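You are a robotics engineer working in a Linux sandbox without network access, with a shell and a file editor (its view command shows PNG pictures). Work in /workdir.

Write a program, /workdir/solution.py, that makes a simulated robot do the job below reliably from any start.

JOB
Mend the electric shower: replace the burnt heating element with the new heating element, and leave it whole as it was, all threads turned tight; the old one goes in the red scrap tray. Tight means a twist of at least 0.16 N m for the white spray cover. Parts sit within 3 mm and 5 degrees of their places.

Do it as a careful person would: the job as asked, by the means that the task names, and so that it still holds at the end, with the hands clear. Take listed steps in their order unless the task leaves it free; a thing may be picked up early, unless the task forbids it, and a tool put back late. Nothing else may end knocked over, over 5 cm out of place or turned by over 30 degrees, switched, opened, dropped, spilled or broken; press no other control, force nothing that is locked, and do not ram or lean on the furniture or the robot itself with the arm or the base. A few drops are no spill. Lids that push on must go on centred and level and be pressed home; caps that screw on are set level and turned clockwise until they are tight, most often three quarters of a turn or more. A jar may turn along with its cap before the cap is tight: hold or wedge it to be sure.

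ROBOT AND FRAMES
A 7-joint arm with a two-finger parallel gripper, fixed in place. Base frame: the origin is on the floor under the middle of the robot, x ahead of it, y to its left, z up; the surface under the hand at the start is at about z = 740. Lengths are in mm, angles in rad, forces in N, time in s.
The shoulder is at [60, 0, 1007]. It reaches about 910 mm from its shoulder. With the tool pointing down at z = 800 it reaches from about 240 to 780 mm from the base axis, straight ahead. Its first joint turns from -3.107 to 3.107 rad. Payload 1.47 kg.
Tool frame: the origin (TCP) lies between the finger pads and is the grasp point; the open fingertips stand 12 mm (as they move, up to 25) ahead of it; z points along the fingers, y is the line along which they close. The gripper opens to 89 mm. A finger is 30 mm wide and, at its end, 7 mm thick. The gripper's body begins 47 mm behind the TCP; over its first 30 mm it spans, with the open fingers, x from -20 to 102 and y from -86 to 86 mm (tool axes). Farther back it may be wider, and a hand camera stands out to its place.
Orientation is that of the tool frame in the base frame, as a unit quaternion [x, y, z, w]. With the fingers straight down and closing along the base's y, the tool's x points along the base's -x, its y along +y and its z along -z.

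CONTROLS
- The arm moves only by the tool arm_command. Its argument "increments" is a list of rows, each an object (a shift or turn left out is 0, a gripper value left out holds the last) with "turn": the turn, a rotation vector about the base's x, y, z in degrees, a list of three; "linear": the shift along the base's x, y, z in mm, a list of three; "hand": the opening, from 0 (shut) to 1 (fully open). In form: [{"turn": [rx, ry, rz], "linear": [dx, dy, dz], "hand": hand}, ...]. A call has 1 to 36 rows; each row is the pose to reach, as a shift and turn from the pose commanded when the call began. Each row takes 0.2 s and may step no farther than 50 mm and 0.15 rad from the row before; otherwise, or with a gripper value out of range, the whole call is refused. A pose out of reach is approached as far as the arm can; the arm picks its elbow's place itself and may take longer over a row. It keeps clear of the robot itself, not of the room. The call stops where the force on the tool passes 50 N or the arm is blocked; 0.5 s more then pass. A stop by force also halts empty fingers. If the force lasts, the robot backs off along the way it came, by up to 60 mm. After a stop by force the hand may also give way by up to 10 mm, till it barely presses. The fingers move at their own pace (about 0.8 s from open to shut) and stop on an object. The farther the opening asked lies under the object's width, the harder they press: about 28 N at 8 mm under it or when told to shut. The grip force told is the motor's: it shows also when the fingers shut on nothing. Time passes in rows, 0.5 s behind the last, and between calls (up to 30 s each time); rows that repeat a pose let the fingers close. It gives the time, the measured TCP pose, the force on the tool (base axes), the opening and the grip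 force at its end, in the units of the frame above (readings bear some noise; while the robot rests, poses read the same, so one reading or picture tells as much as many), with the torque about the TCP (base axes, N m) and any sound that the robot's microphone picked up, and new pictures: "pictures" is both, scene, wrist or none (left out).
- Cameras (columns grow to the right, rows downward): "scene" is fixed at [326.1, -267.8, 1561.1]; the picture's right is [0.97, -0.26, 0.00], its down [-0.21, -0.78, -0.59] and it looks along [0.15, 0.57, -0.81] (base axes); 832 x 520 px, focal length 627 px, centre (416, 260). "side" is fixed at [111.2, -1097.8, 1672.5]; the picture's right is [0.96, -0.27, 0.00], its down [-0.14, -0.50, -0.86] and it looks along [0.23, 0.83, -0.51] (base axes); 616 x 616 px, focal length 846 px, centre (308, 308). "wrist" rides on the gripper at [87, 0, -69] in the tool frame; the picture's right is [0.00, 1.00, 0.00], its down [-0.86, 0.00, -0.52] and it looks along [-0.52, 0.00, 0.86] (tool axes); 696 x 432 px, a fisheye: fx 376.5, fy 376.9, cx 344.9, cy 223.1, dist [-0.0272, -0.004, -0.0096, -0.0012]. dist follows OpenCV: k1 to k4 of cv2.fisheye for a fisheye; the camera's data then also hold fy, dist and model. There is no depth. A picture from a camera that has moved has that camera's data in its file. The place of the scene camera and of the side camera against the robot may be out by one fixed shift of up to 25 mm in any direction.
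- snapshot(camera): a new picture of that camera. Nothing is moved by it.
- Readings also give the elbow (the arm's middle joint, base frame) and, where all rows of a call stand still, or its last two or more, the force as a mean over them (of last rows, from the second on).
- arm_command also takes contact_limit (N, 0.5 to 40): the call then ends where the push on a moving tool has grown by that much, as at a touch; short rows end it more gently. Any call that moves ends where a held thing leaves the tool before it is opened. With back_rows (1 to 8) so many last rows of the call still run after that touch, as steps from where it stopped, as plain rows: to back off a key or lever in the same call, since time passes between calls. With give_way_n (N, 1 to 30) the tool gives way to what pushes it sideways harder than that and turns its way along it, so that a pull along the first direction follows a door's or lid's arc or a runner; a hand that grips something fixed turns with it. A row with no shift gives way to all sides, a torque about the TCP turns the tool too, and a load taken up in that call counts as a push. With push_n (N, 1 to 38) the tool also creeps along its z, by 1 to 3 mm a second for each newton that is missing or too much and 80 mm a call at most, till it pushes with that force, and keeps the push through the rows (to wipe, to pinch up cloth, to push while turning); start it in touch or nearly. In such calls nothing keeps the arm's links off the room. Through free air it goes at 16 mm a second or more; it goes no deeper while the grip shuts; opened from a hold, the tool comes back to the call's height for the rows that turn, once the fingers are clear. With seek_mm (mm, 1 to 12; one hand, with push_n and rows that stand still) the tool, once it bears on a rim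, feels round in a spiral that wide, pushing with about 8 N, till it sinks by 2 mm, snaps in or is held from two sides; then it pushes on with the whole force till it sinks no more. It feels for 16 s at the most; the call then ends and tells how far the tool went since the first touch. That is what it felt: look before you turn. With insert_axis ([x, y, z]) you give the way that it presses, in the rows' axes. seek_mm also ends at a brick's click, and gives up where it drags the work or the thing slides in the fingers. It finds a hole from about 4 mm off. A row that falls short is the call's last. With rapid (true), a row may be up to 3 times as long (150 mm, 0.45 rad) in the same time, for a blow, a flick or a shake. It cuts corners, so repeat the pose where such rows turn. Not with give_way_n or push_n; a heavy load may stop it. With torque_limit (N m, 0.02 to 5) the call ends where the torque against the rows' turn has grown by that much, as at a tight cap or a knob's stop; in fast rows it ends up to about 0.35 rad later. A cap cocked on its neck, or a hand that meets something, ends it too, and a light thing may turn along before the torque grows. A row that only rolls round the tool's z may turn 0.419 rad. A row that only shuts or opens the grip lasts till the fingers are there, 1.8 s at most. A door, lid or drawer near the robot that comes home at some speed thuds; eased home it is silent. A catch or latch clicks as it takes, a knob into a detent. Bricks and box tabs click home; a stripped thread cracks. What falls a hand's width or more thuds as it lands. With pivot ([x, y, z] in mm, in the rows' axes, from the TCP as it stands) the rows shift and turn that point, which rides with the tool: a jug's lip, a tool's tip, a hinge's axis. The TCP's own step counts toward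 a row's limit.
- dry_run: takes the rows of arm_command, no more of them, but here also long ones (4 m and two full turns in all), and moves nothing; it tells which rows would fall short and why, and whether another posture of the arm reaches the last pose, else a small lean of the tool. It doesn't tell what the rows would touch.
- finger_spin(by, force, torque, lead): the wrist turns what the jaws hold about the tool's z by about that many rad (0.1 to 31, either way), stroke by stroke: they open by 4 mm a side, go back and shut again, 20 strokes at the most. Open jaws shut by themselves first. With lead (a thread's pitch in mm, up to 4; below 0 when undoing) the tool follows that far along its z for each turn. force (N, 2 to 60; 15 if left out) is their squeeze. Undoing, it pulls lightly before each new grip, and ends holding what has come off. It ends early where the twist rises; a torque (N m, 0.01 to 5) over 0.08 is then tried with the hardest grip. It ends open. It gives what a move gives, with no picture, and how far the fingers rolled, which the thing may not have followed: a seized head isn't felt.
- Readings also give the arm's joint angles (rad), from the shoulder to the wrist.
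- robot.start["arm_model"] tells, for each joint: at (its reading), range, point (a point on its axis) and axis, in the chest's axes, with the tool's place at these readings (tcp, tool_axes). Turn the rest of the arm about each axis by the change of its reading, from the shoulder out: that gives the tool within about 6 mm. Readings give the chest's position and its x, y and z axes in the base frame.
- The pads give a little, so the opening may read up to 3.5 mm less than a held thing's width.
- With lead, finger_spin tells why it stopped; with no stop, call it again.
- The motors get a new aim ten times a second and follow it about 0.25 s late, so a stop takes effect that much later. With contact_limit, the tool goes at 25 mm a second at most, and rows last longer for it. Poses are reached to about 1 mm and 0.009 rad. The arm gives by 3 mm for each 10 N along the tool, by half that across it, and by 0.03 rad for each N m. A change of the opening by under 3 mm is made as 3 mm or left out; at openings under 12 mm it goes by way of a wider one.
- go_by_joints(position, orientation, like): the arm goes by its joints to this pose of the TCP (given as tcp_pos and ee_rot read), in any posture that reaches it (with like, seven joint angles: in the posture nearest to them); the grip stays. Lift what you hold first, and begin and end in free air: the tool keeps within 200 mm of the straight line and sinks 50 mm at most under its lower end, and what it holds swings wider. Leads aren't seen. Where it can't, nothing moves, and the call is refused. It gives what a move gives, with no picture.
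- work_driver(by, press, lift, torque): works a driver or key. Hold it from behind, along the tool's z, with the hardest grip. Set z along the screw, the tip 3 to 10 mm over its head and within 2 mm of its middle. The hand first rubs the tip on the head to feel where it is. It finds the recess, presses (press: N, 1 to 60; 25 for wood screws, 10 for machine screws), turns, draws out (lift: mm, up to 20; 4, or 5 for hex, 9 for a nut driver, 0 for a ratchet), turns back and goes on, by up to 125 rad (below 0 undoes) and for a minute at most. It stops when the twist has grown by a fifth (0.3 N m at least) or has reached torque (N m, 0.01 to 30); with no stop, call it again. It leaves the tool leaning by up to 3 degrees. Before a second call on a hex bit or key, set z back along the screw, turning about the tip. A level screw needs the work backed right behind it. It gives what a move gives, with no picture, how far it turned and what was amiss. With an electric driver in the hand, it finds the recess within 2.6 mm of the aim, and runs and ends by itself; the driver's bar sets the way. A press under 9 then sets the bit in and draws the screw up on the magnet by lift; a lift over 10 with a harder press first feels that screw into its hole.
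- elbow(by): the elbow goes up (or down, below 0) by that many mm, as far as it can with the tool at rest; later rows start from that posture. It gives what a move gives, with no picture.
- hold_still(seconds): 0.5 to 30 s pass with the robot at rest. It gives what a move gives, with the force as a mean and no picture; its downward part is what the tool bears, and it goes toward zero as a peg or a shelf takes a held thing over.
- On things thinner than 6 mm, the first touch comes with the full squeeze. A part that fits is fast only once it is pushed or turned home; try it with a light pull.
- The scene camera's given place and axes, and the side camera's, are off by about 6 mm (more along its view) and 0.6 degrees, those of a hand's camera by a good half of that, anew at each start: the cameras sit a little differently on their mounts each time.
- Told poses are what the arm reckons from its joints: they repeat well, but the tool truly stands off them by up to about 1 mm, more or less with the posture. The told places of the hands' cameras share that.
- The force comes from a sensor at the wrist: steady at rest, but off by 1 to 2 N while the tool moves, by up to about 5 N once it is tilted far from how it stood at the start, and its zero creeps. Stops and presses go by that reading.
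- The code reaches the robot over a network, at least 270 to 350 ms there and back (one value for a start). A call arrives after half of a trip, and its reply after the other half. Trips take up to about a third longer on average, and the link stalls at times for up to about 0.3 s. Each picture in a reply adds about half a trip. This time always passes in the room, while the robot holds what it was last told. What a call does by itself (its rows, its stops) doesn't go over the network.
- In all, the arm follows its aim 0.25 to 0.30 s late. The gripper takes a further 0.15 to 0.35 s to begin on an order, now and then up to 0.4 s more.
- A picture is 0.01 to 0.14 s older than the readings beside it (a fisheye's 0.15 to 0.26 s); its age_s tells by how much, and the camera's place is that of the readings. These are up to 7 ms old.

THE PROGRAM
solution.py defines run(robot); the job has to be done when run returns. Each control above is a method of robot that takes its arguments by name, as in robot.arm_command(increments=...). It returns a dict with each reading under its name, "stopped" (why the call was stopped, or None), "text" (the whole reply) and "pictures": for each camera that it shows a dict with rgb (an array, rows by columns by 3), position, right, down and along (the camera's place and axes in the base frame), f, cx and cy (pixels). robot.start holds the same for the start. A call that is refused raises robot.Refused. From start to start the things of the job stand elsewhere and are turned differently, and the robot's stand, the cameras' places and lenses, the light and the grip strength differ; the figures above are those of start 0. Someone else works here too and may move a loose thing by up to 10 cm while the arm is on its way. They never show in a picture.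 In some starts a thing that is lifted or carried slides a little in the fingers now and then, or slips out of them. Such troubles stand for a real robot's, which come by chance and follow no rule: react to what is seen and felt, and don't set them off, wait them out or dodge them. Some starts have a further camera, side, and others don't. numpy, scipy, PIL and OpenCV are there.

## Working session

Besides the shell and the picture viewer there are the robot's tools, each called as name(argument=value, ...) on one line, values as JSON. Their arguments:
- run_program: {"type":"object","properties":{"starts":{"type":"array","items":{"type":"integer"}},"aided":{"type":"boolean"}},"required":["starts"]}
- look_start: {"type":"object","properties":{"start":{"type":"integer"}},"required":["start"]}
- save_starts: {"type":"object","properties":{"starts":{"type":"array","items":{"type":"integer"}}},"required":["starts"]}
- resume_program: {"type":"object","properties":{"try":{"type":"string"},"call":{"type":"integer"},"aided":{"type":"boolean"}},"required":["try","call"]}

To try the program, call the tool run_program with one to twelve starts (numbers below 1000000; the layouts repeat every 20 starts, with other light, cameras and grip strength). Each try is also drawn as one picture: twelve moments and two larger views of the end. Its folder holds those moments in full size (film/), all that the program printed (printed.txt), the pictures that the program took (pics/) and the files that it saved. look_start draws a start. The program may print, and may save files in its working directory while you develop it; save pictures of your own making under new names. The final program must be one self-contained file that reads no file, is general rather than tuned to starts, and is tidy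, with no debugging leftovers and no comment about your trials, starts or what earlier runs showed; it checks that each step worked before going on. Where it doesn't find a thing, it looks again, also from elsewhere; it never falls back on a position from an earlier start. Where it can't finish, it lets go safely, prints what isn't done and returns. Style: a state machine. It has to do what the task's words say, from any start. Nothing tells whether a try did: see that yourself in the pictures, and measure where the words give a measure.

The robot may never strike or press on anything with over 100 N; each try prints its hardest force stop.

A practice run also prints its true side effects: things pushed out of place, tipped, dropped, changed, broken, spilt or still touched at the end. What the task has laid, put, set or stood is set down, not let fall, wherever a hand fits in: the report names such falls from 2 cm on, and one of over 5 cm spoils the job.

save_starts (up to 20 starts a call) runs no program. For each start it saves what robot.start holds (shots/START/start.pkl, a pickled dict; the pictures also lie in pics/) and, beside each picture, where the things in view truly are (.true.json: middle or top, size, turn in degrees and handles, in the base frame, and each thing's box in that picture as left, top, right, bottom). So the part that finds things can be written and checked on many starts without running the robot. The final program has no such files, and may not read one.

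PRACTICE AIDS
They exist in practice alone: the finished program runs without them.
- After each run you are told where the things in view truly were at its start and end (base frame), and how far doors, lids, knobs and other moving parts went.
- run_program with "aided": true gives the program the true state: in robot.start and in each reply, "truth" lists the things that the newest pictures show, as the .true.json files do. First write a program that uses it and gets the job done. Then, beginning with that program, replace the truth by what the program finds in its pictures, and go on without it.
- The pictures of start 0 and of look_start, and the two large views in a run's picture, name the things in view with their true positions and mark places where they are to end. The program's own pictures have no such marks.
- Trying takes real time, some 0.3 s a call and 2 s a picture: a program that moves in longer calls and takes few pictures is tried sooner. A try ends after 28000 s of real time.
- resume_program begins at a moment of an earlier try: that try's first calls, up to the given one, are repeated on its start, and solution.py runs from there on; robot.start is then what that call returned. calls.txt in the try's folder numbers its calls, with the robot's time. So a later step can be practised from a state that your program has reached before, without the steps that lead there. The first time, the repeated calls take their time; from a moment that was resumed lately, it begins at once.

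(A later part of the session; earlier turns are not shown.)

```bash
cd /workdir/dev; cat src/10_base.py src/20_arm.py src/30_camera.py
```

```text
"""Mends the electric shower: cover off, cup off, burnt element into the scrap tray,
new element in, cup on, cover screwed tight.  Everything is found with the wrist camera.

Lengths are in mm and forces in N; headings and tilts are in degrees.
"""
import contextlib
import itertools
from functools import cached_property, lru_cache

import cv2
import numpy as np
from scipy import ndimage
from scipy.optimize import least_squares
from scipy.spatial import ConvexHull
from scipy.spatial.transform import Rotation

X, Y, UP = np.eye(3)


class Trouble(Exception):
    """A step did not work out."""


class Impasse(Trouble):
    """A trouble that another attempt is unlikely to overcome."""


# ---------------------------------------------------------------- geometry

def rotation(vector):
    """Rotation matrix of a rotation vector in rad."""
    return cv2.Rodrigues(np.asarray(vector, float))[0]


def rotation_vector(matrix):
    return Rotation.from_matrix(matrix).as_rotvec()


def turn(axis, degrees):
    return rotation(np.asarray(axis) * np.radians(degrees))


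def aligning(vector, target):
    """The least rotation that turns one unit vector into another."""
    axis = np.cross(vector, target)
    sine = np.linalg.norm(axis) + 1e-12
    return rotation(axis / sine * np.arctan2(sine, vector @ target))


def direction(heading):
    return turn(UP, heading) @ X


def heading_of(vector):
    return float(np.degrees(np.arctan2(vector[1], vector[0])))


def wrap(degrees):
    return (degrees + 180.0) % 360.0 - 180.0


def level_distance(a, b):
    return float(np.hypot(a[0] - b[0], a[1] - b[1]))


def tilt_of(axis):
    """Angle between a unit vector and the vertical."""
    return float(np.degrees(np.arccos(np.clip(axis[2], -1, 1))))


class Pose:
    """A place p and axes R.  `pose @ other` chains two poses, `pose @ points` carries points."""

    def __init__(self, p, R=np.eye(3)):
        self.p, self.R = np.array(p, float), np.array(R, float)

    def __matmul__(self, other):
        if isinstance(other, Pose):
            return Pose(self.p + self.R @ other.p, self.R @ other.R)
        return np.asarray(other, float) @ self.R.T + self.p

    def inverse(self):
        return Pose(-self.R.T @ self.p, self.R.T)

    def shifted(self, shift):
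        return Pose(self.p + shift, self.R)

    def at_height(self, z):
        return Pose([self.p[0], self.p[1], z], self.R)

    def nudged(self, step):
        """Shifted by step[:3] and turned about its origin by the rotation vector step[3:]."""
        return Pose(self.p + step[:3], rotation(step[3:6]) @ self.R)

    def step_to(self, other):
        return np.r_[other.p - self.p, rotation_vector(other.R @ self.R.T)]


def hand_axes(heading, pitch=0.0, lean=0.0):
    """Tool axes with the camera on the side `heading` and the fingers down, then pitched
    towards that side and leant across it."""
    return turn(UP, heading) @ turn(X, lean) @ turn(Y, -pitch) @ np.diag([1.0, -1.0, -1.0])


def hand_with(point_in_hand, place, axes):
    """The tool pose with these axes that brings a point of the tool frame to a place."""
    return Pose(np.asarray(place) - axes @ np.asarray(point_in_hand), axes)


def straight_way(start, goal, pace=40.0):
    """Poses from a start (left out) to a goal, at most `pace` mm and 8 degrees apart."""
    step = start.step_to(goal)
    count = int(max(np.linalg.norm(step[:3]) / pace, np.linalg.norm(step[3:]) / 0.14)) + 1
    return [start.nudged(step * index / count) for index in range(1, count + 1)]


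def box_corners(low, high):
    return np.array(list(itertools.product(*zip(low, high))), float)


def circle(radius, z, count=36):
    angle = np.arange(count) * 2 * np.pi / count
    return np.c_[radius * np.cos(angle), radius * np.sin(angle), np.full(count, float(z))]


# ---------------------------------------------------------------- the arm

OPEN = 89.0
FINGER_HALF_WIDTH = 15.0


def fingertip(opening):
    """How far the fingertips stand ahead of the TCP at an opening."""
    return float(np.interp(opening, [0, 22, 40, 60, 75, OPEN], [24.0, 24.5, 23.7, 20.7, 16.8, 11.6]))


def fingertip_corners(opening):
    return np.array([[side * FINGER_HALF_WIDTH, 0, fingertip(opening)] for side in (-1, 1)])


def finger_boxes(opening):
    """Boxes (low corner, high corner) in the tool frame that hold the fingers and their links."""
    tip, inner = fingertip(opening), opening / 2
    steps = [(0, 7, 0, 17), (0, 11, 17, 40), (0, 17, 40, 50), (0, 30, 50, 60)]
    return [(np.array([-FINGER_HALF_WIDTH, min(ys), tip - back]), np.array([FINGER_HALF_WIDTH, max(ys), tip - front]))
            for near, far, front, back in steps
            for ys in ((inner + near, inner + far), (-inner - near, -inner - far))]


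class Kinematics:
    """Forward and inverse kinematics from the arm model that the robot tells."""

    def __init__(self, start):
        model = start["arm_model"]
        chest = Pose(start["chest position"], np.array(start["chest axes"]).T)
        self.zero = np.array(model["at"])
        self.points = chest @ model["point"]
        self.axes = np.array(model["axis"]) @ chest.R.T
        self.axes /= np.linalg.norm(self.axes, axis=1, keepdims=True)
        self.tool = chest @ Pose(model["tcp"], np.array(model["tool_axes"]).T)
        self.shoulder = self.points[1]
        self.low, self.high = np.array(model["range"]).T + [[0.15], [-0.15]]
        self.low[[3, 5]] = 0.7, -0.7        # the elbow stays bent, the hand off the forearm
        self.high[[3, 5]] = 3.03, 2.4

    def bearing(self, place):
        """Heading from the shoulder to a place."""
        return heading_of(np.asarray(place) - self.shoulder)

    def wrist_distance(self, pose):
        return float(np.linalg.norm(pose @ [0, 0, -247] - self.shoulder))

    def forward(self, q):
        """The tool's pose, and a point and the axis of each joint."""
        R, shift, points, axes = np.eye(3), np.zeros(3), [], []
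        for point, axis, angle in zip(self.points, self.axes, q - self.zero):
            points.append(R @ point + shift)
            axes.append(R @ axis)
            R = R @ rotation(axis * angle)
            shift = points[-1] - R @ point
        return Pose(shift, R) @ self.tool, np.array(points), np.array(axes)

    def solve(self, goal, seed):
        """Joint angles near the seed, with its swing of the elbow, that reach a pose; or None."""
        q, free = np.array(seed, float), [0, 1, 3, 4, 5, 6]
        for _ in range(40):
            tool, points, axes = self.forward(q)
            error = tool.step_to(goal) / [300, 300, 300, 1, 1, 1]
            if np.linalg.norm(error) < 1e-3:
                return q
            jacobian = np.c_[np.cross(axes, tool.p - points) / 300, axes].T[:, free]
            step = jacobian.T @ np.linalg.solve(jacobian @ jacobian.T + 1e-3 * np.eye(6), error)
            q[free] += step * min(1.0, 0.4 / np.abs(step).max())
        return None

    def excess(self, q):
        """How far a posture lies outside of the joints' easy ranges."""
        return np.inf if q is None else max(np.max(self.low - q), np.max(q - self.high), 0.0)

    def follow(self, q, *goals):
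        """Joint angles at the end of the straight ways from a posture through some poses; or None."""
        allowed = self.excess(q) + 0.03
        for goal in goals:
            for pose in straight_way(self.forward(q)[0], goal, pace=80.0):
                q = self.solve(pose, q)
                if self.excess(q) > allowed:
                    return None
        return q

    def joint_way(self, first, last):
        """The tool's poses as the joints go evenly from one posture to another."""
        return [self.forward(q)[0] for q in np.linspace(first, last, int(np.abs(last - first).max() / 0.1) + 2)]

    def posture(self, goal, *then):
        """An elbow-up posture for a pose, from which the further poses lie straight on; or None."""
        if self.wrist_distance(goal) > 722:
            return None
        bearing = self.bearing(goal.p)
        roll = np.radians(wrap(bearing - heading_of(np.cross(goal.R[:, 1], -UP))))
        for twist in (0.0, -1.2, 1.2):
            q = self.solve(goal, [np.radians(bearing), 0.4, 0, 1.7, twist, 1.0, roll - twist])
            if q is None:
                continue
            q[[4, 6]] = np.radians(wrap(np.degrees(q[[4, 6]])))
            if self.excess(q) == 0 and self.follow(q, *then) is not None:
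                return q
        return None


class Arm:
    """The robot's controls in terms of absolute poses."""

    def __init__(self, robot):
        self.robot = robot
        self.kinematics = Kinematics(robot.start)
        self.holding, self.gripped = False, 0.0
        self.read(robot.start)
        self.aim = self.pose

    def read(self, reply):
        self.reply = reply
        self.pose = Pose(reply["tcp_pos"], Rotation.from_quat(reply["ee_rot"]).as_matrix())
        self.joints = np.array(reply["joint angles"], float)
        self.opening = float(reply["opening"])
        self.force = np.array(reply.get("mean force", reply["force"]), float)
        self.twist = float(reply["wrist_torque"][2])

    def check_hold(self):
        if self.holding and (self.opening < self.gripped - 8 or "left the tool" in self.reply["text"]):
            self.holding = False
            raise Trouble("the part has slipped from the fingers")

    def trace(self, poses, opening=None, **limits):
        """Goes through poses, one a row.  With a contact or torque limit, tells whether that ended it."""
        for first in range(0, len(poses), 20):
            part = poses[first:first + 20]
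            rows = [{"linear": step[:3].tolist(), "turn": np.degrees(step[3:]).tolist()}
                    for step in map(self.aim.step_to, part)]
            if opening is not None:
                rows[0]["hand"] = opening / OPEN
            self.read(self.robot.arm_command(increments=rows, **limits))
            stopped, short = self.reply["stopped"] or "", "out of reach" in self.reply["text"]
            strayed = not limits and np.linalg.norm(self.pose.p - part[-1].p) > 2 and np.linalg.norm(self.force) < 3
            self.aim = self.pose if stopped or short or strayed else part[-1]
            self.check_hold()
            if limits and "asked" in stopped:
                return True
            if stopped or short:
                raise Trouble("a move fell short: " + (stopped or "out of reach"))
        return False

    def move(self, goal, pace=40.0, rest=0, **options):
        return self.trace(straight_way(self.aim, goal, pace) + [goal] * rest, **options)

    def shift(self, shift, **options):
        return self.move(self.aim.shifted(shift), **options)

    def strive(self, goal):
        """Goes straight towards a pose in free air, as far as the arm can."""
        holding = self.holding
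        try:
            self.move(goal)
        except Trouble:
            if holding != self.holding:
                raise

    def swing(self, goal, posture):
        """Goes by the joints to a pose in free air, and into a posture."""
        self.read(self.robot.go_by_joints(position=goal.p.tolist(), like=posture.tolist(),
                                          orientation=Rotation.from_matrix(goal.R).as_quat().tolist()))
        self.aim = self.pose
        self.check_hold()

    def lower(self, goal, limit=8.0):
        """Goes straight to a pose near things, where nothing should be met."""
        start = self.aim
        if self.move(goal, pace=5.0, contact_limit=limit):
            self.move(start)
            raise Trouble("something is in the way")

    def settle(self, goal, within=0.4):
        """Goes to a pose in free air and works off the error that the readings show."""
        self.move(goal, rest=1)
        for _ in range(4):
            error = goal.p - self.pose.p
            if np.linalg.norm(error) <= within:
                break
            self.shift(0.7 * error, rest=1)

    def grip(self, opening):
        self.holding = False
        self.move(self.aim, opening=opening, rest=2)

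    def bear(self, force, seconds=1.0, **options):
        """Pushes along the tool with a force."""
        self.read(self.robot.arm_command(increments=[{}] * round(seconds / 0.2), push_n=force, **options))
        self.aim = self.pose
        self.check_hold()

# ---------------------------------------------------------------- the wrist camera

class Camera:
    """The wrist camera: its place on the tool and the tint of the table in its pictures."""

    def __init__(self, arm):
        self.arm = arm
        picture = arm.robot.start["pictures"]["wrist"]
        axes = np.array([picture["right"], picture["down"], picture["along"]]).T
        self.mount = arm.pose.inverse() @ Pose(picture["position"], Rotation.from_matrix(axes).as_matrix())
        self.tint = table_tint(picture["rgb"])

    def look(self, load=()):
        """A view; the points of a load in the hand count as hiding what is behind them."""
        picture = self.arm.robot.snapshot(camera="wrist")["pictures"]["wrist"]
        return View(picture, self.arm.pose, self.arm.opening, self, load)

    def aimed(self, target, distance, heading, pitch):
        """The tool pose in which the camera looks at a target from a distance."""
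        return hand_with(self.mount @ [0, 0, distance], target, hand_axes(heading, pitch))


class View:
    """One fisheye picture with the pose of the tool that took it."""

    def __init__(self, picture, hand, opening, camera, load=()):
        self.rgb, self.hand, self.camera = picture["rgb"], hand, camera
        self.hiding = [box_corners(low - 0.7, high + 0.7) for low, high in finger_boxes(opening)] + [load]
        self.colour = log_colour(self.rgb)
        self.focal = np.array([picture["f"], picture["fy"]])
        self.centre = np.array([picture["cx"], picture["cy"]])
        self.bend = np.r_[np.asarray(picture["dist"])[::-1], 1.0]

    @property
    def eye(self):
        return self.hand @ self.camera.mount

    def project(self, points):
        local = self.eye.inverse() @ points
        radius = np.linalg.norm(local[..., :2], axis=-1) + 1e-9
        angle = np.minimum(np.arctan2(radius, local[..., 2]), 1.3)
        return local[..., :2] * (angle * np.polyval(self.bend, angle ** 2) / radius)[..., None] * self.focal + self.centre

    def ray(self, pixels):
        flat = (np.asarray(pixels, float) - self.centre) / self.focal
        bent = np.linalg.norm(flat, axis=-1) + 1e-9
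        angle = bent
        for _ in range(12):
            angle = bent / np.polyval(self.bend, angle ** 2)
        return np.concatenate([flat * (np.sin(angle) / bent)[..., None], np.cos(angle)[..., None]], -1) @ self.eye.R.T

    def hit(self, pixels, frame):
        """Where the rays of pixels meet the xy plane of a frame from above, in that frame."""
        rays, origin = self.ray(pixels) @ frame.R, frame.inverse() @ self.eye.p
        return origin - rays * (origin[2] / np.minimum(rays[..., 2], -1e-3))[..., None]

    def shows(self, materials, grid):
        """For a grid of points: how much each looks like each material, and whether it is in plain view."""
        pixels = self.project(grid).astype(np.float32)
        colour = np.moveaxis(cv2.remap(self.colour, pixels, None, cv2.INTER_LINEAR) - self.camera.tint, 2, 0)
        clear = cv2.remap(self.clear, pixels, None, cv2.INTER_NEAREST)[..., None]
        return np.dstack([material(*colour) for material in materials]) * clear, clear

    def brightness(self, points):
        return ndimage.map_coordinates(self.colour[..., 2], self.project(points).T[::-1], order=1) - self.camera.tint[2]

    @cached_property
    def clear(self):
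        """1 on the pixels that neither the fingers, their load nor the rim of the lens hide."""
        rows, columns = np.indices(self.rgb.shape[:2])
        mask = (np.hypot(columns - self.centre[0], rows - self.centre[1]) < 0.95 * self.focal[0]).astype(np.uint8)
        for points in filter(len, self.hiding):
            outline = self.project(self.hand @ points)
            cv2.fillConvexPoly(mask, cv2.convexHull(outline.round().astype(np.int32)), 0)
        return mask


def ramp(value, zero, one):
    return np.clip((value - zero) / (one - zero), 0, 1).astype(np.float32)


def log_colour(rgb):
    level = np.log(cv2.GaussianBlur(rgb.astype(np.float32), (0, 0), 0.8) + 4)
    return np.dstack([level[..., 0] - level[..., 1], level[..., 2] - level[..., 1], level.mean(2)])


def table_tint(rgb):
    """The commonest colour of a picture taken over the table."""
    colours = log_colour(rgb)[::3, ::3].reshape(-1, 3)
    colours = colours[(colours[:, 2] > 3.3) & (colours[:, 0] < -0.05)]
    tint = np.median(colours, axis=0)
    for reach in (0.15, 0.08):
        tint = np.median(colours[np.linalg.norm(colours[:, :2] - tint[:2], axis=1) < reach], axis=0)
    return tint


# Materials: how much a colour looks like each, from 0 to 1.  Redness, blueness and
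# brightness are logarithms, and 0 on the table.

def table(red, blue, light):
    return ramp(red, 0.17, 0.11) * ramp(abs(blue), 0.24, 0.16) * ramp(light, -1.5, -1.2)


def grey(red, blue, light):
    return ramp(red, 0.08, 0.18) * ramp(red, 0.42, 0.34) * ramp(blue, -0.2, -0.05) * ramp(light, -1.5, -1.2)


def white(red, blue, light):
    return grey(red, blue, light) * ramp(light, 0.3, 0.5)


def ceramic(red, blue, light):
    return grey(red, blue, light) * ramp(red - blue, 0.01, 0.07) * ramp(light, -0.35, 0.05)


def sooty(red, blue, light):
    return (ramp(red, 0.1, 0.2) * ramp(red, 0.68, 0.52) * ramp(blue, -0.08, 0.0)
            * ramp(red - blue, 0.02, 0.08) * ramp(light, 0.5, 0.3))


def brass(red, blue, light):
    return ramp(blue, -0.28, -0.5) * ramp(red, 0.15, 0.3)


def wood(red, blue, light):
    return ramp(red, 0.2, 0.38) * ramp(red, 0.85, 0.7) * ramp(blue, 0.04, -0.06)


def red_plastic(red, blue, light):
    return ramp(red, 0.45, 0.75) * ramp(blue, -0.15, -0.05)


def blue_plastic(red, blue, light):
    return ramp(blue - red, 0.12, 0.36)
```

```bash
cd /workdir/dev; cat src/40_vision.py
```

```text
# ---------------------------------------------------------------- finding things by their outlines

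def cylinder(radius, bottom, top, y=0.0):
    return np.vstack([circle(radius, bottom), circle(radius, top)]) + y * Y


class Shape:
    """A thing as convex parts, each with the material that it shows (None: any other).

    `rests` are the ways in which it can lie flat, the usual one first: the direction that is then up, and
    the height of its origin.  `headings` are the turns at which it then looks different, and `tilts`
    those at which its z may point when it has fallen.
    """

    def __init__(self, name, parts, rests=((UP, 0.0),), headings=(0,), tilts=(0,)):
        self.name, self.parts, self.rests, self.headings, self.tilts = name, parts, rests, headings, tilts
        self.lying = Pose(rests[0][1] * UP, aligning(rests[0][0], UP))
        self.kinds = list(dict.fromkeys(kind for kind, _ in parts if kind))
        self.weights = np.float32([1.0, 2.5][:len(self.kinds)])     # a second material is a small, telling detail
        self.points = np.vstack([points for _, points in parts])
        self.radius = float(np.linalg.norm(self.points, axis=1).max())

    @cached_property
    def mark(self):
        """The point between its materials."""
        groups = [np.vstack([points for kind, points in self.parts if kind is each]) for each in self.kinds]
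        return np.mean([(points.min(0) + points.max(0)) / 2 for points in groups], axis=0)

    def paint(self, project, pose, size, eye):
        """The share of each material in each pixel of a square picture, as seen from the eye."""
        canvas = np.zeros((3 * size, 3 * size, 3), np.uint8)
        parts = [(kind, pose @ points) for kind, points in self.parts]
        for kind, points in sorted(parts, key=lambda part: -np.linalg.norm(part[1].mean(0) - eye)):
            outline = cv2.convexHull(((3 * project(points) + 1) * 16).round().astype(np.int32))
            cv2.fillConvexPoly(canvas, outline, [255 * (kind == other) for other in self.kinds], shift=4)
        shares = cv2.resize(canvas, (size, size), interpolation=cv2.INTER_AREA)
        return shares[..., :len(self.kinds)].astype(np.float32) / 255


# An element's z runs from its pins to its head, its y along the row of pins.
ELEMENT_HALF, ELEMENT_RADIUS, PIN_ROW = 27.0, 9.0, (-8.0, 0.0, 8.0)
HEAD, COLLAR = box_corners([-7, -10, 15], [7, 10, 27]), box_corners([-7, -13, -19], [7, 13, -14])
PINS = [(brass, cylinder(1.5, -ELEMENT_HALF, -19, y)) for y in PIN_ROW]
NEW_ELEMENT, BURNT_ELEMENT = ELEMENTS = [
    Shape(name, [(kind, HEAD), (kind, cylinder(8.3, -14, 15)), (kind, COLLAR)] + PINS,
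          [(X, ELEMENT_RADIUS), (-X, ELEMENT_RADIUS), (Y, 12.0), (-Y, 12.0)], range(0, 360, 15), (65, 90, 115))
    for name, kind in (("new heating element", ceramic), ("burnt heating element", sooty))]
PLUG = Shape("pins", [(kind, points + 23 * UP) for kind, points in PINS + [(None, COLLAR)]])
# The cup's z points to its closed end.
CUP_RADIUS, CUP_HALF = 23.6, 31.0
CUP = Shape("blue cup", [(blue_plastic, cylinder(CUP_RADIUS, -CUP_HALF, CUP_HALF))],
            [(UP, CUP_HALF), (X, 24.5), (-X, 24.5), (-UP, CUP_HALF)], tilts=(0, 30, 60, 90))
# The cover's origin lies in the plane of its outer ring of spray holes.
COVER_RADIUS, COVER_SKIRT, KNOB_RADIUS, KNOB_TOP = 56.5, 77.0, 20.0, 18.0
SKIRT, KNOB = cylinder(COVER_RADIUS, -COVER_SKIRT, -3), cylinder(KNOB_RADIUS, 2, KNOB_TOP)
COVER = Shape("spray cover", [(None, SKIRT), (white, cylinder(52, -1, 0)), (None, KNOB)],
              [(UP, COVER_SKIRT), (X, COVER_RADIUS), (-X, COVER_RADIUS), (-UP, KNOB_TOP), (turn(Y, 152) @ UP, 25.0)],
              tilts=(0, 15, 30))
FALLEN_COVER = Shape("spray cover", [(grey, SKIRT), (grey, KNOB)], COVER.rests[1:], range(0, 360, 30), (60, 90, 120, 152, 180))
TRAY_FLOOR = -10.0
TRAY_WALLS = [box_corners([60, -44, -14], [64, 44, 14]), box_corners([-64, 40, -14], [64, 44, 14])]
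TRAY = Shape("scrap tray", [(red_plastic, box_corners([-64, -44, -14], [64, 44, TRAY_FLOOR]))]
             + [(red_plastic, wall * [side, side, 1]) for wall in TRAY_WALLS for side in (-1, 1)], [(UP, 14.0)], range(0, 180, 10))
BOARD = Shape("element board", [(wood, box_corners([-65, -25, -9], [65, 25, 9]))], [(UP, 9.0)], range(0, 180, 10))
# The shower's origin lies on its axis at the height of the table; its pipe points along its x.
PLATE_TOP, SOCKET_TOP, COVER_SEAT = 70.0, 79.0, 139.0
SEATS = {BURNT_ELEMENT: 98.0, NEW_ELEMENT: 98.0, CUP: 101.0, COVER: COVER_SEAT}
BASE = [(wood, box_corners([-65, -85, 0], [105, 85, 17])), (wood, box_corners([-18, -75, 16], [18, 75, 43]))]
SHOWER = Shape("shower", BASE + [(None, cylinder(COVER_RADIUS, 35, COVER_SEAT))], headings=range(0, 360, 6))
SHOWER_BODY = Shape("shower body", BASE + [(None, cylinder(COVER_RADIUS, 16, PLATE_TOP)),
                                           (None, cylinder(22, PLATE_TOP, SOCKET_TOP)),
                                           (None, box_corners([0, -15, 16], [115, 15, 62]))])

ROBOT = Shape("robot's column", [(None, cylinder(75, 0, 320))])

SLIDE = np.eye(6)[:2]


def swivel(axis, lever, offset=0 * UP):
    """The turn about an axis that moves a point at that lever by 1 mm, for a thing that is offset from the axis."""
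    return np.r_[np.cross(axis, offset), axis][None] / lever


class Patch:
    """A straightened cut-out of a view round the place where a shape is expected."""

    def __init__(self, view, shape, centre, margin=14.0):
        self.shape, self.eye = shape, view.eye.p
        self.distance = np.linalg.norm(centre - self.eye)
        along = (centre - self.eye) / self.distance
        right = np.cross(view.eye.R[:, 1], along)
        right /= np.linalg.norm(right)
        self.axes = np.c_[right, np.cross(along, right), along]
        self.scale = max(self.distance / view.focal[0], shape.radius / 70)
        self.size = int(2 * (shape.radius + margin) / self.scale)
        offsets = (np.moveaxis(np.indices((self.size, self.size))[::-1], 0, 2) - (self.size - 1) / 2) * self.scale
        grid = centre + offsets @ self.axes[:, :2].T
        self.seen, self.clear = view.shows(shape.kinds, grid)

    def project(self, points):
        local = (points - self.eye) @ self.axes
        return local[:, :2] * self.distance / np.maximum(local[:, 2:], 10) / self.scale + (self.size - 1) / 2

    def painted(self, pose):
        return self.shape.paint(self.project, pose, self.size, self.eye)

    def mismatch(self, pose, blur):
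        return cv2.GaussianBlur((self.painted(pose) - self.seen) * self.clear * self.shape.weights, (0, 0), blur).ravel()

    def overlap(self, pose):
        """For each material: the areas of the intersection and the union of the painted shape with what is seen near it."""
        painted = self.painted(pose)
        near = ndimage.maximum_filter(painted.max(2), 2 * int(4 / self.scale) + 1)[..., None] * self.clear
        return (np.minimum(painted, self.seen) * near).sum((0, 1)), (np.maximum(painted, self.seen) * near).sum((0, 1))


def fit_shape(views, shape, guess, freedoms, stiffness=0.02, blurs=(5, 2.5, 1.2)):
    """Moves a shape from a guess along its freedoms till it covers what the views show.

    Gives the pose and how well each material agrees, from 0 to 1.  The stiffness holds each freedom at the guess.
    """
    amounts, prior = np.zeros(len(freedoms)), np.diag(np.broadcast_to(stiffness, len(freedoms)))
    pose, patches = guess, []
    for blur in blurs:
        patches = [Patch(view, shape, pose.p) for view in views]
        probe = 0.5 * blur * min(patch.scale for patch in patches)

        def mismatch(at):
            return np.concatenate([patch.mismatch(guess.nudged(at @ freedoms), blur) for patch in patches])

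        for _ in range(5):
            slopes = np.array([mismatch(amounts + step) - mismatch(amounts - step)
                               for step in probe * np.eye(len(freedoms))]) / (2 * probe)
            step = np.linalg.solve(slopes @ slopes.T + prior, -slopes @ mismatch(amounts) - prior @ amounts)
            amounts += np.clip(step, -6 * probe, 6 * probe)
            if np.abs(step).max() < 0.1 * probe:
                break
        pose = guess.nudged(amounts @ freedoms)
    shared, union = np.sum([patch.overlap(pose) for patch in patches], axis=0)
    return pose, shared / np.maximum(union, 30.0)


def search(view, shape, surface, cell=2.0):
    """Places where a shape may lie on a surface (a grid of points), as (score, pose)."""
    top = max((shape.lying @ points)[:, 2].max() for kind, points in shape.parts if kind)
    seen = cv2.split(view.shows(shape.kinds, surface + 0.9 * top * UP)[0])
    size = 2 * int(shape.radius / cell) + 13
    best, headings = np.zeros((2, *surface.shape[:2]), np.float32)
    for heading in shape.headings:
        painted = shape.paint(lambda points: points[:, 1::-1] / cell + size // 2,
                              Pose(0 * UP, turn(UP, heading)) @ shape.lying, size, 1e4 * UP)
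        score = 0.0
        for inside, image in zip(np.moveaxis(painted, 2, 0), seen):
            around = ndimage.maximum_filter(inside, 11) - ndimage.maximum_filter(inside, 3)
            weight = np.sqrt(inside.sum()) / np.sqrt(painted.sum((0, 1))).sum()
            score = score + weight * cv2.filter2D(image, -1, inside / inside.sum() - around / around.sum())
        headings[score > best], best = heading, np.maximum(best, score)
    peaks = np.argwhere((best > 0.3) & (best == ndimage.maximum_filter(best, size // 2)))
    return [(float(best[i, j]), Pose(surface[i, j], turn(UP, headings[i, j])) @ shape.lying) for i, j in peaks]


# ---------------------------------------------------------------- the cover's spray holes

RINGS = ((30.0, 2.0, 16), (38.0, 1.0, 22), (46.0, 0.0, 28))        # radius, height, holes
SPRAY_HOLES = np.vstack([circle(*ring) for ring in RINGS])


def dark_dots(view):
    """Middles of the small dark dots on a light ground, in pixels."""
    level = cv2.GaussianBlur(view.rgb.astype(np.float32).mean(2), (0, 0), 1.0)
    ground = cv2.morphologyEx(level, cv2.MORPH_CLOSE, cv2.getStructuringElement(cv2.MORPH_ELLIPSE, (13, 13)))
    depth = (ground - level) / np.maximum(ground, 60) * view.clear
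    labels, _ = ndimage.label(depth > 0.12)
    dots = []
    for label, window in enumerate(ndimage.find_objects(labels), 1):
        weight = np.where(labels[window] == label, depth[window] - 0.1, 0)
        if max(weight.shape) <= 15 and (weight > 0).sum() >= 4 and weight.max() > 0.08:
            row, column = ndimage.center_of_mass(weight)
            dots.append([window[1].start + column, window[0].start + row])
    return np.array(dots).reshape(-1, 2)


def pair_holes(view, dots, pose, within):
    """The dots that lie within so many mm of a spray hole, and those holes."""
    gaps = np.linalg.norm(dots[:, None] - view.project(pose @ SPRAY_HOLES), axis=2)
    close = gaps.min(1) * np.linalg.norm(pose.p - view.eye.p) / view.focal[0] < within
    return dots[close], SPRAY_HOLES[gaps.argmin(1)[close]]


def fit_cover(view, guess, level=True):
    """The cover's pose from its spray holes near a guess, with the dots and holes that were paired; or None."""
    dots = dark_dots(view)
    dots = dots[np.linalg.norm(view.hit(dots, guess), axis=1) < 70]
    if len(dots) < 16:
        return None
    # First the axis, where most dots fall on the three rings; then the turn about it.
    shifts = np.array(list(itertools.product(np.arange(-14, 15.0), np.arange(-14, 15.0), [0])))
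    radii = np.array([ring[0] for ring in RINGS])
    votes = []
    for rise in np.arange(-15, 16, 3.0):
        flat = view.hit(dots, guess @ Pose((rise + 1) * UP))
        off = np.abs(np.linalg.norm(flat - shifts[:, None], axis=2)[..., None] - radii).min(2)
        count = np.exp(-off ** 2).sum(1)
        votes.append((count.max(), *(shifts[count.argmax()] + rise * UP)))
    pose = guess @ Pose(max(votes)[1:])
    pose = max((pose @ Pose(0 * UP, turn(UP, angle)) for angle in np.arange(0, 180, 1.0)),
               key=lambda turned: len(pair_holes(view, dots, turned, 1.6)[0]))
    freedoms = np.eye(6)[[0, 1, 2, 5]] if level else np.eye(6)
    for within in (3.0, 2.0, 1.0):
        pixels, holes = pair_holes(view, dots, pose, within)
        if len(pixels) < max(16, 0.55 * len(dots)):
            return None
        fit = least_squares(lambda x: (view.project(pose.nudged(x @ freedoms) @ holes) - pixels).ravel(),
                            np.zeros(len(freedoms)), loss="soft_l1", f_scale=0.5, x_scale="jac")
        pose = pose.nudged(fit.x @ freedoms)
    return pose, pixels, holes


def calibrate(camera, views, guess, height):
    """Corrects the camera's place on the tool from several views of the cover at a known height.

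    Gives the cover's pose."""
    told, sightings = camera.mount, []
    for view in views:
        found = fit_cover(view, guess)
        if found and len(found[1]) >= 30:
            pose, pixels, holes = found
            if sightings and pose.R[:, 0] @ sightings[0][1].R[:, 0] < 0:    # the holes repeat after half a turn
                holes = holes * [-1, -1, 1]
            sightings.append((view, pose, pixels, holes))
    if len(sightings) < 6:
        raise Trouble("the spray holes were not seen from enough sides")
    start = sightings[0][1].at_height(height)

    def cover(x):
        return start.nudged(np.r_[x[:2], 0, 0, 0, x[2]])

    def errors(x):
        camera.mount = told.nudged(x[3:])
        misses = [(view.project(cover(x) @ holes) - pixels).ravel() for view, _, pixels, holes in sightings]
        return np.concatenate(misses + [x[3:6] / 10, x[6:] / 0.02])

    fit = least_squares(errors, np.zeros(9), loss="soft_l1", f_scale=0.5, x_scale="jac")
    if np.median(np.abs(errors(fit.x))) > 1.5:
        camera.mount = told
        raise Trouble("the views of the cover disagree")
    return cover(fit.x)


# ---------------------------------------------------------------- the poses of the parts

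def measure(views, shape, guess):
    """The pose of a thing that rests as in a guess and near it, or None if the views don't show it there."""
    tilt = tilt_of(guess.R[:, 2])
    if shape is COVER and tilt < 45:
        found = fit_cover(views[-1], guess, level=tilt < 1)
        return found and found[0]
    freedoms = np.vstack([SLIDE, swivel(UP, shape.radius)])
    pose, agreement = fit_shape(views, FALLEN_COVER if shape is COVER else shape, guess, freedoms)
    return pose if agreement[0] > least_agreement(shape) else None


def least_agreement(shape):
    return 0.48 if shape in ELEMENTS else 0.7


def lumps(views, shape, floor):
    """The places, in the room over a spot of the table, at which the views show all materials of a shape."""
    cell = shape.radius / 7
    cells = tuple(int(span / cell) for span in (240, 240, 110))
    grid = floor + [-120, -120, min(rise for _, rise in shape.rests)] + np.moveaxis(np.indices(cells), 0, 3) * cell
    evidence, watchers = np.zeros((2, *cells))
    for view in views:
        seen, clear = (image.reshape(*cells, -1) for image in view.shows(shape.kinds, grid.reshape(cells[0], -1, 3)))
        seen, clear = (ndimage.gaussian_filter(image.astype(np.float32), (3, 3, 3, 0), mode="nearest") for image in (seen, clear))
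        evidence += np.log(seen / (clear + 1e-3) + 1e-3).mean(3) * clear[..., 0]
        watchers += clear[..., 0]
    density = np.exp(evidence / (watchers + 1e-3)) * (watchers > 1.5)
    peaks = np.argwhere((density > 0.02) & (density == ndimage.maximum_filter(density, 9)))
    return [grid[tuple(peak)] for peak in sorted(peaks, key=lambda peak: -density[tuple(peak)])]


def fit_freely(views, shape, lump):
    """Fits a shape at a lump from its likeliest attitudes.  Gives the best pose and its agreement."""
    rolls = (0, 90) if shape in ELEMENTS else (0,)
    attitudes = [turn(UP, heading) @ turn(Y, -tilt) for tilt in shape.tilts for heading in range(0, 360 if tilt % 180 else 1, 15)]
    patches, fits = [Patch(view, shape, lump, margin=30.0) for view in views], []

    def mismatch(pose, blur=4.0):
        return sum(np.square(patch.mismatch(pose, blur)).sum() for patch in patches)

    for roll in rolls:
        guesses = sorted((hand_with(shape.mark, lump, axes @ turn(UP, roll)) for axes in attitudes), key=mismatch)
        while guesses and len(fits) < (6 if roll == rolls[-1] else 3):
            axes = guesses[0].R.T
            swivels = [swivel(axis, shape.radius) for axis in axes[:1 + len(rolls)]]
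            fits.append(fit_shape(views, shape, guesses[0], np.vstack([np.eye(6)[:3]] + swivels)))
            guesses = [guess for guess in guesses if guess.R[:, 2] @ axes[2] < 0.88]
    return min(fits, key=lambda fit: mismatch(fit[0], 1.5))


def recognise(views, shape, lump):
    """The pose of a part that lies in any way at a lump, or None."""
    pose, agreement = fit_freely(views, shape, lump)
    if np.linalg.norm(pose @ shape.mark - lump) > 20:
        pose, agreement = fit_freely(views, shape, pose @ shape.mark)
    if shape is COVER:
        return recognise_cover(views, pose)
    fits_well = agreement[0] > least_agreement(shape) and agreement[-1] > 0.12
    return pose if fits_well and (shape not in ELEMENTS or shape is which_element(views, pose)) else None


def recognise_cover(views, guess):
    """The pose of the cover that its spray holes show near a guess, or None."""
    return next((found[0] for found in (fit_cover(view, guess, level=False) for view in views) if found), None)


def which_element(views, pose):
    """The new element's coil is bright, the burnt one's dark."""
    coil = pose @ np.outer(np.arange(-10, 11), UP)
    return NEW_ELEMENT if np.median([view.brightness(coil).mean() for view in views]) > -0.33 else BURNT_ELEMENT


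def is_closed_end(view, shape, face):
    """The cover's closed end has the spray holes; the cup's is evenly bright, or darkens towards the table."""
    if shape is COVER:
        return np.sum(np.linalg.norm(view.hit(dark_dots(view), face), axis=1) < 52) >= 16
    points = face @ np.vstack([circle(radius, 0) for radius in (4, 8, 12, 16, 20)])
    brightness = view.brightness(points)
    return np.std(brightness) < 0.2 or np.mean(brightness * (points[:, 2] - face.p[2])) > 0.6


def measure_held(view, shape, in_hand):
    """The pose in the tool frame of the held cover or cup, or None if the view doesn't show it."""
    hand, guess = view.hand, view.hand @ in_hand
    if shape is COVER:
        found = fit_cover(view, guess, level=False)
        return found and hand.inverse() @ found[0]
    freedoms = np.vstack([np.c_[hand.R.T[[0, 2]], np.zeros((2, 3))], swivel(hand.R[:, 1], 30)])
    pose, agreement = fit_shape([view], shape, guess, freedoms, stiffness=0.05)
    if pose.R[:, 2] @ guess.R[:, 2] > np.cos(np.radians(6)):        # the outline cannot tell so slight a tilt
        pose, agreement = fit_shape([view], shape, guess, freedoms[:2], stiffness=0.05)
    return hand.inverse() @ pose if agreement[0] > 0.8 else None


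# ---------------------------------------------------------------- pins and socket

PIN_LEAD = np.array([1.0, 0.0])     # seen at a slant, the round tips look that much nearer to the camera than they are


def find_pins(view, tips):
    """The pose of the tips of the held element's pins, level with an expected pose; or None."""
    expected = tips @ Pose(4 * UP)
    patch = Patch(view, PLUG, expected.p)
    guesses = [expected @ Pose([x, y, 0]) for x in range(-24, 25, 3) for y in (-2, 0, 2)]
    guess = min(guesses, key=lambda pose: np.square(patch.mismatch(pose, 2.0)).sum())
    pose, agreement = fit_shape([view], PLUG, guess, SLIDE, stiffness=0.002, blurs=(2.5, 1.5))
    return pose @ Pose(-4 * UP) if agreement[0] > 0.3 else None


def find_socket(view, socket):
    """The pose of the socket's top from its three holes, near an expected pose; or None."""
    dots = view.hit(dark_dots(view), socket)
    dots = dots[(np.abs(dots[:, 0]) < 9) & (np.abs(dots[:, 1]) < 13)]
    rows = [np.array(row) for row in itertools.combinations(dots[dots[:, 1].argsort()], 3)]
    misses = [np.abs(row - row.mean(0) - np.outer(PIN_ROW, Y)).max() for row in rows]
    if not rows or min(misses) > 1.2:
        return None
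    return socket @ Pose(rows[int(np.argmin(misses))].mean(0))
```

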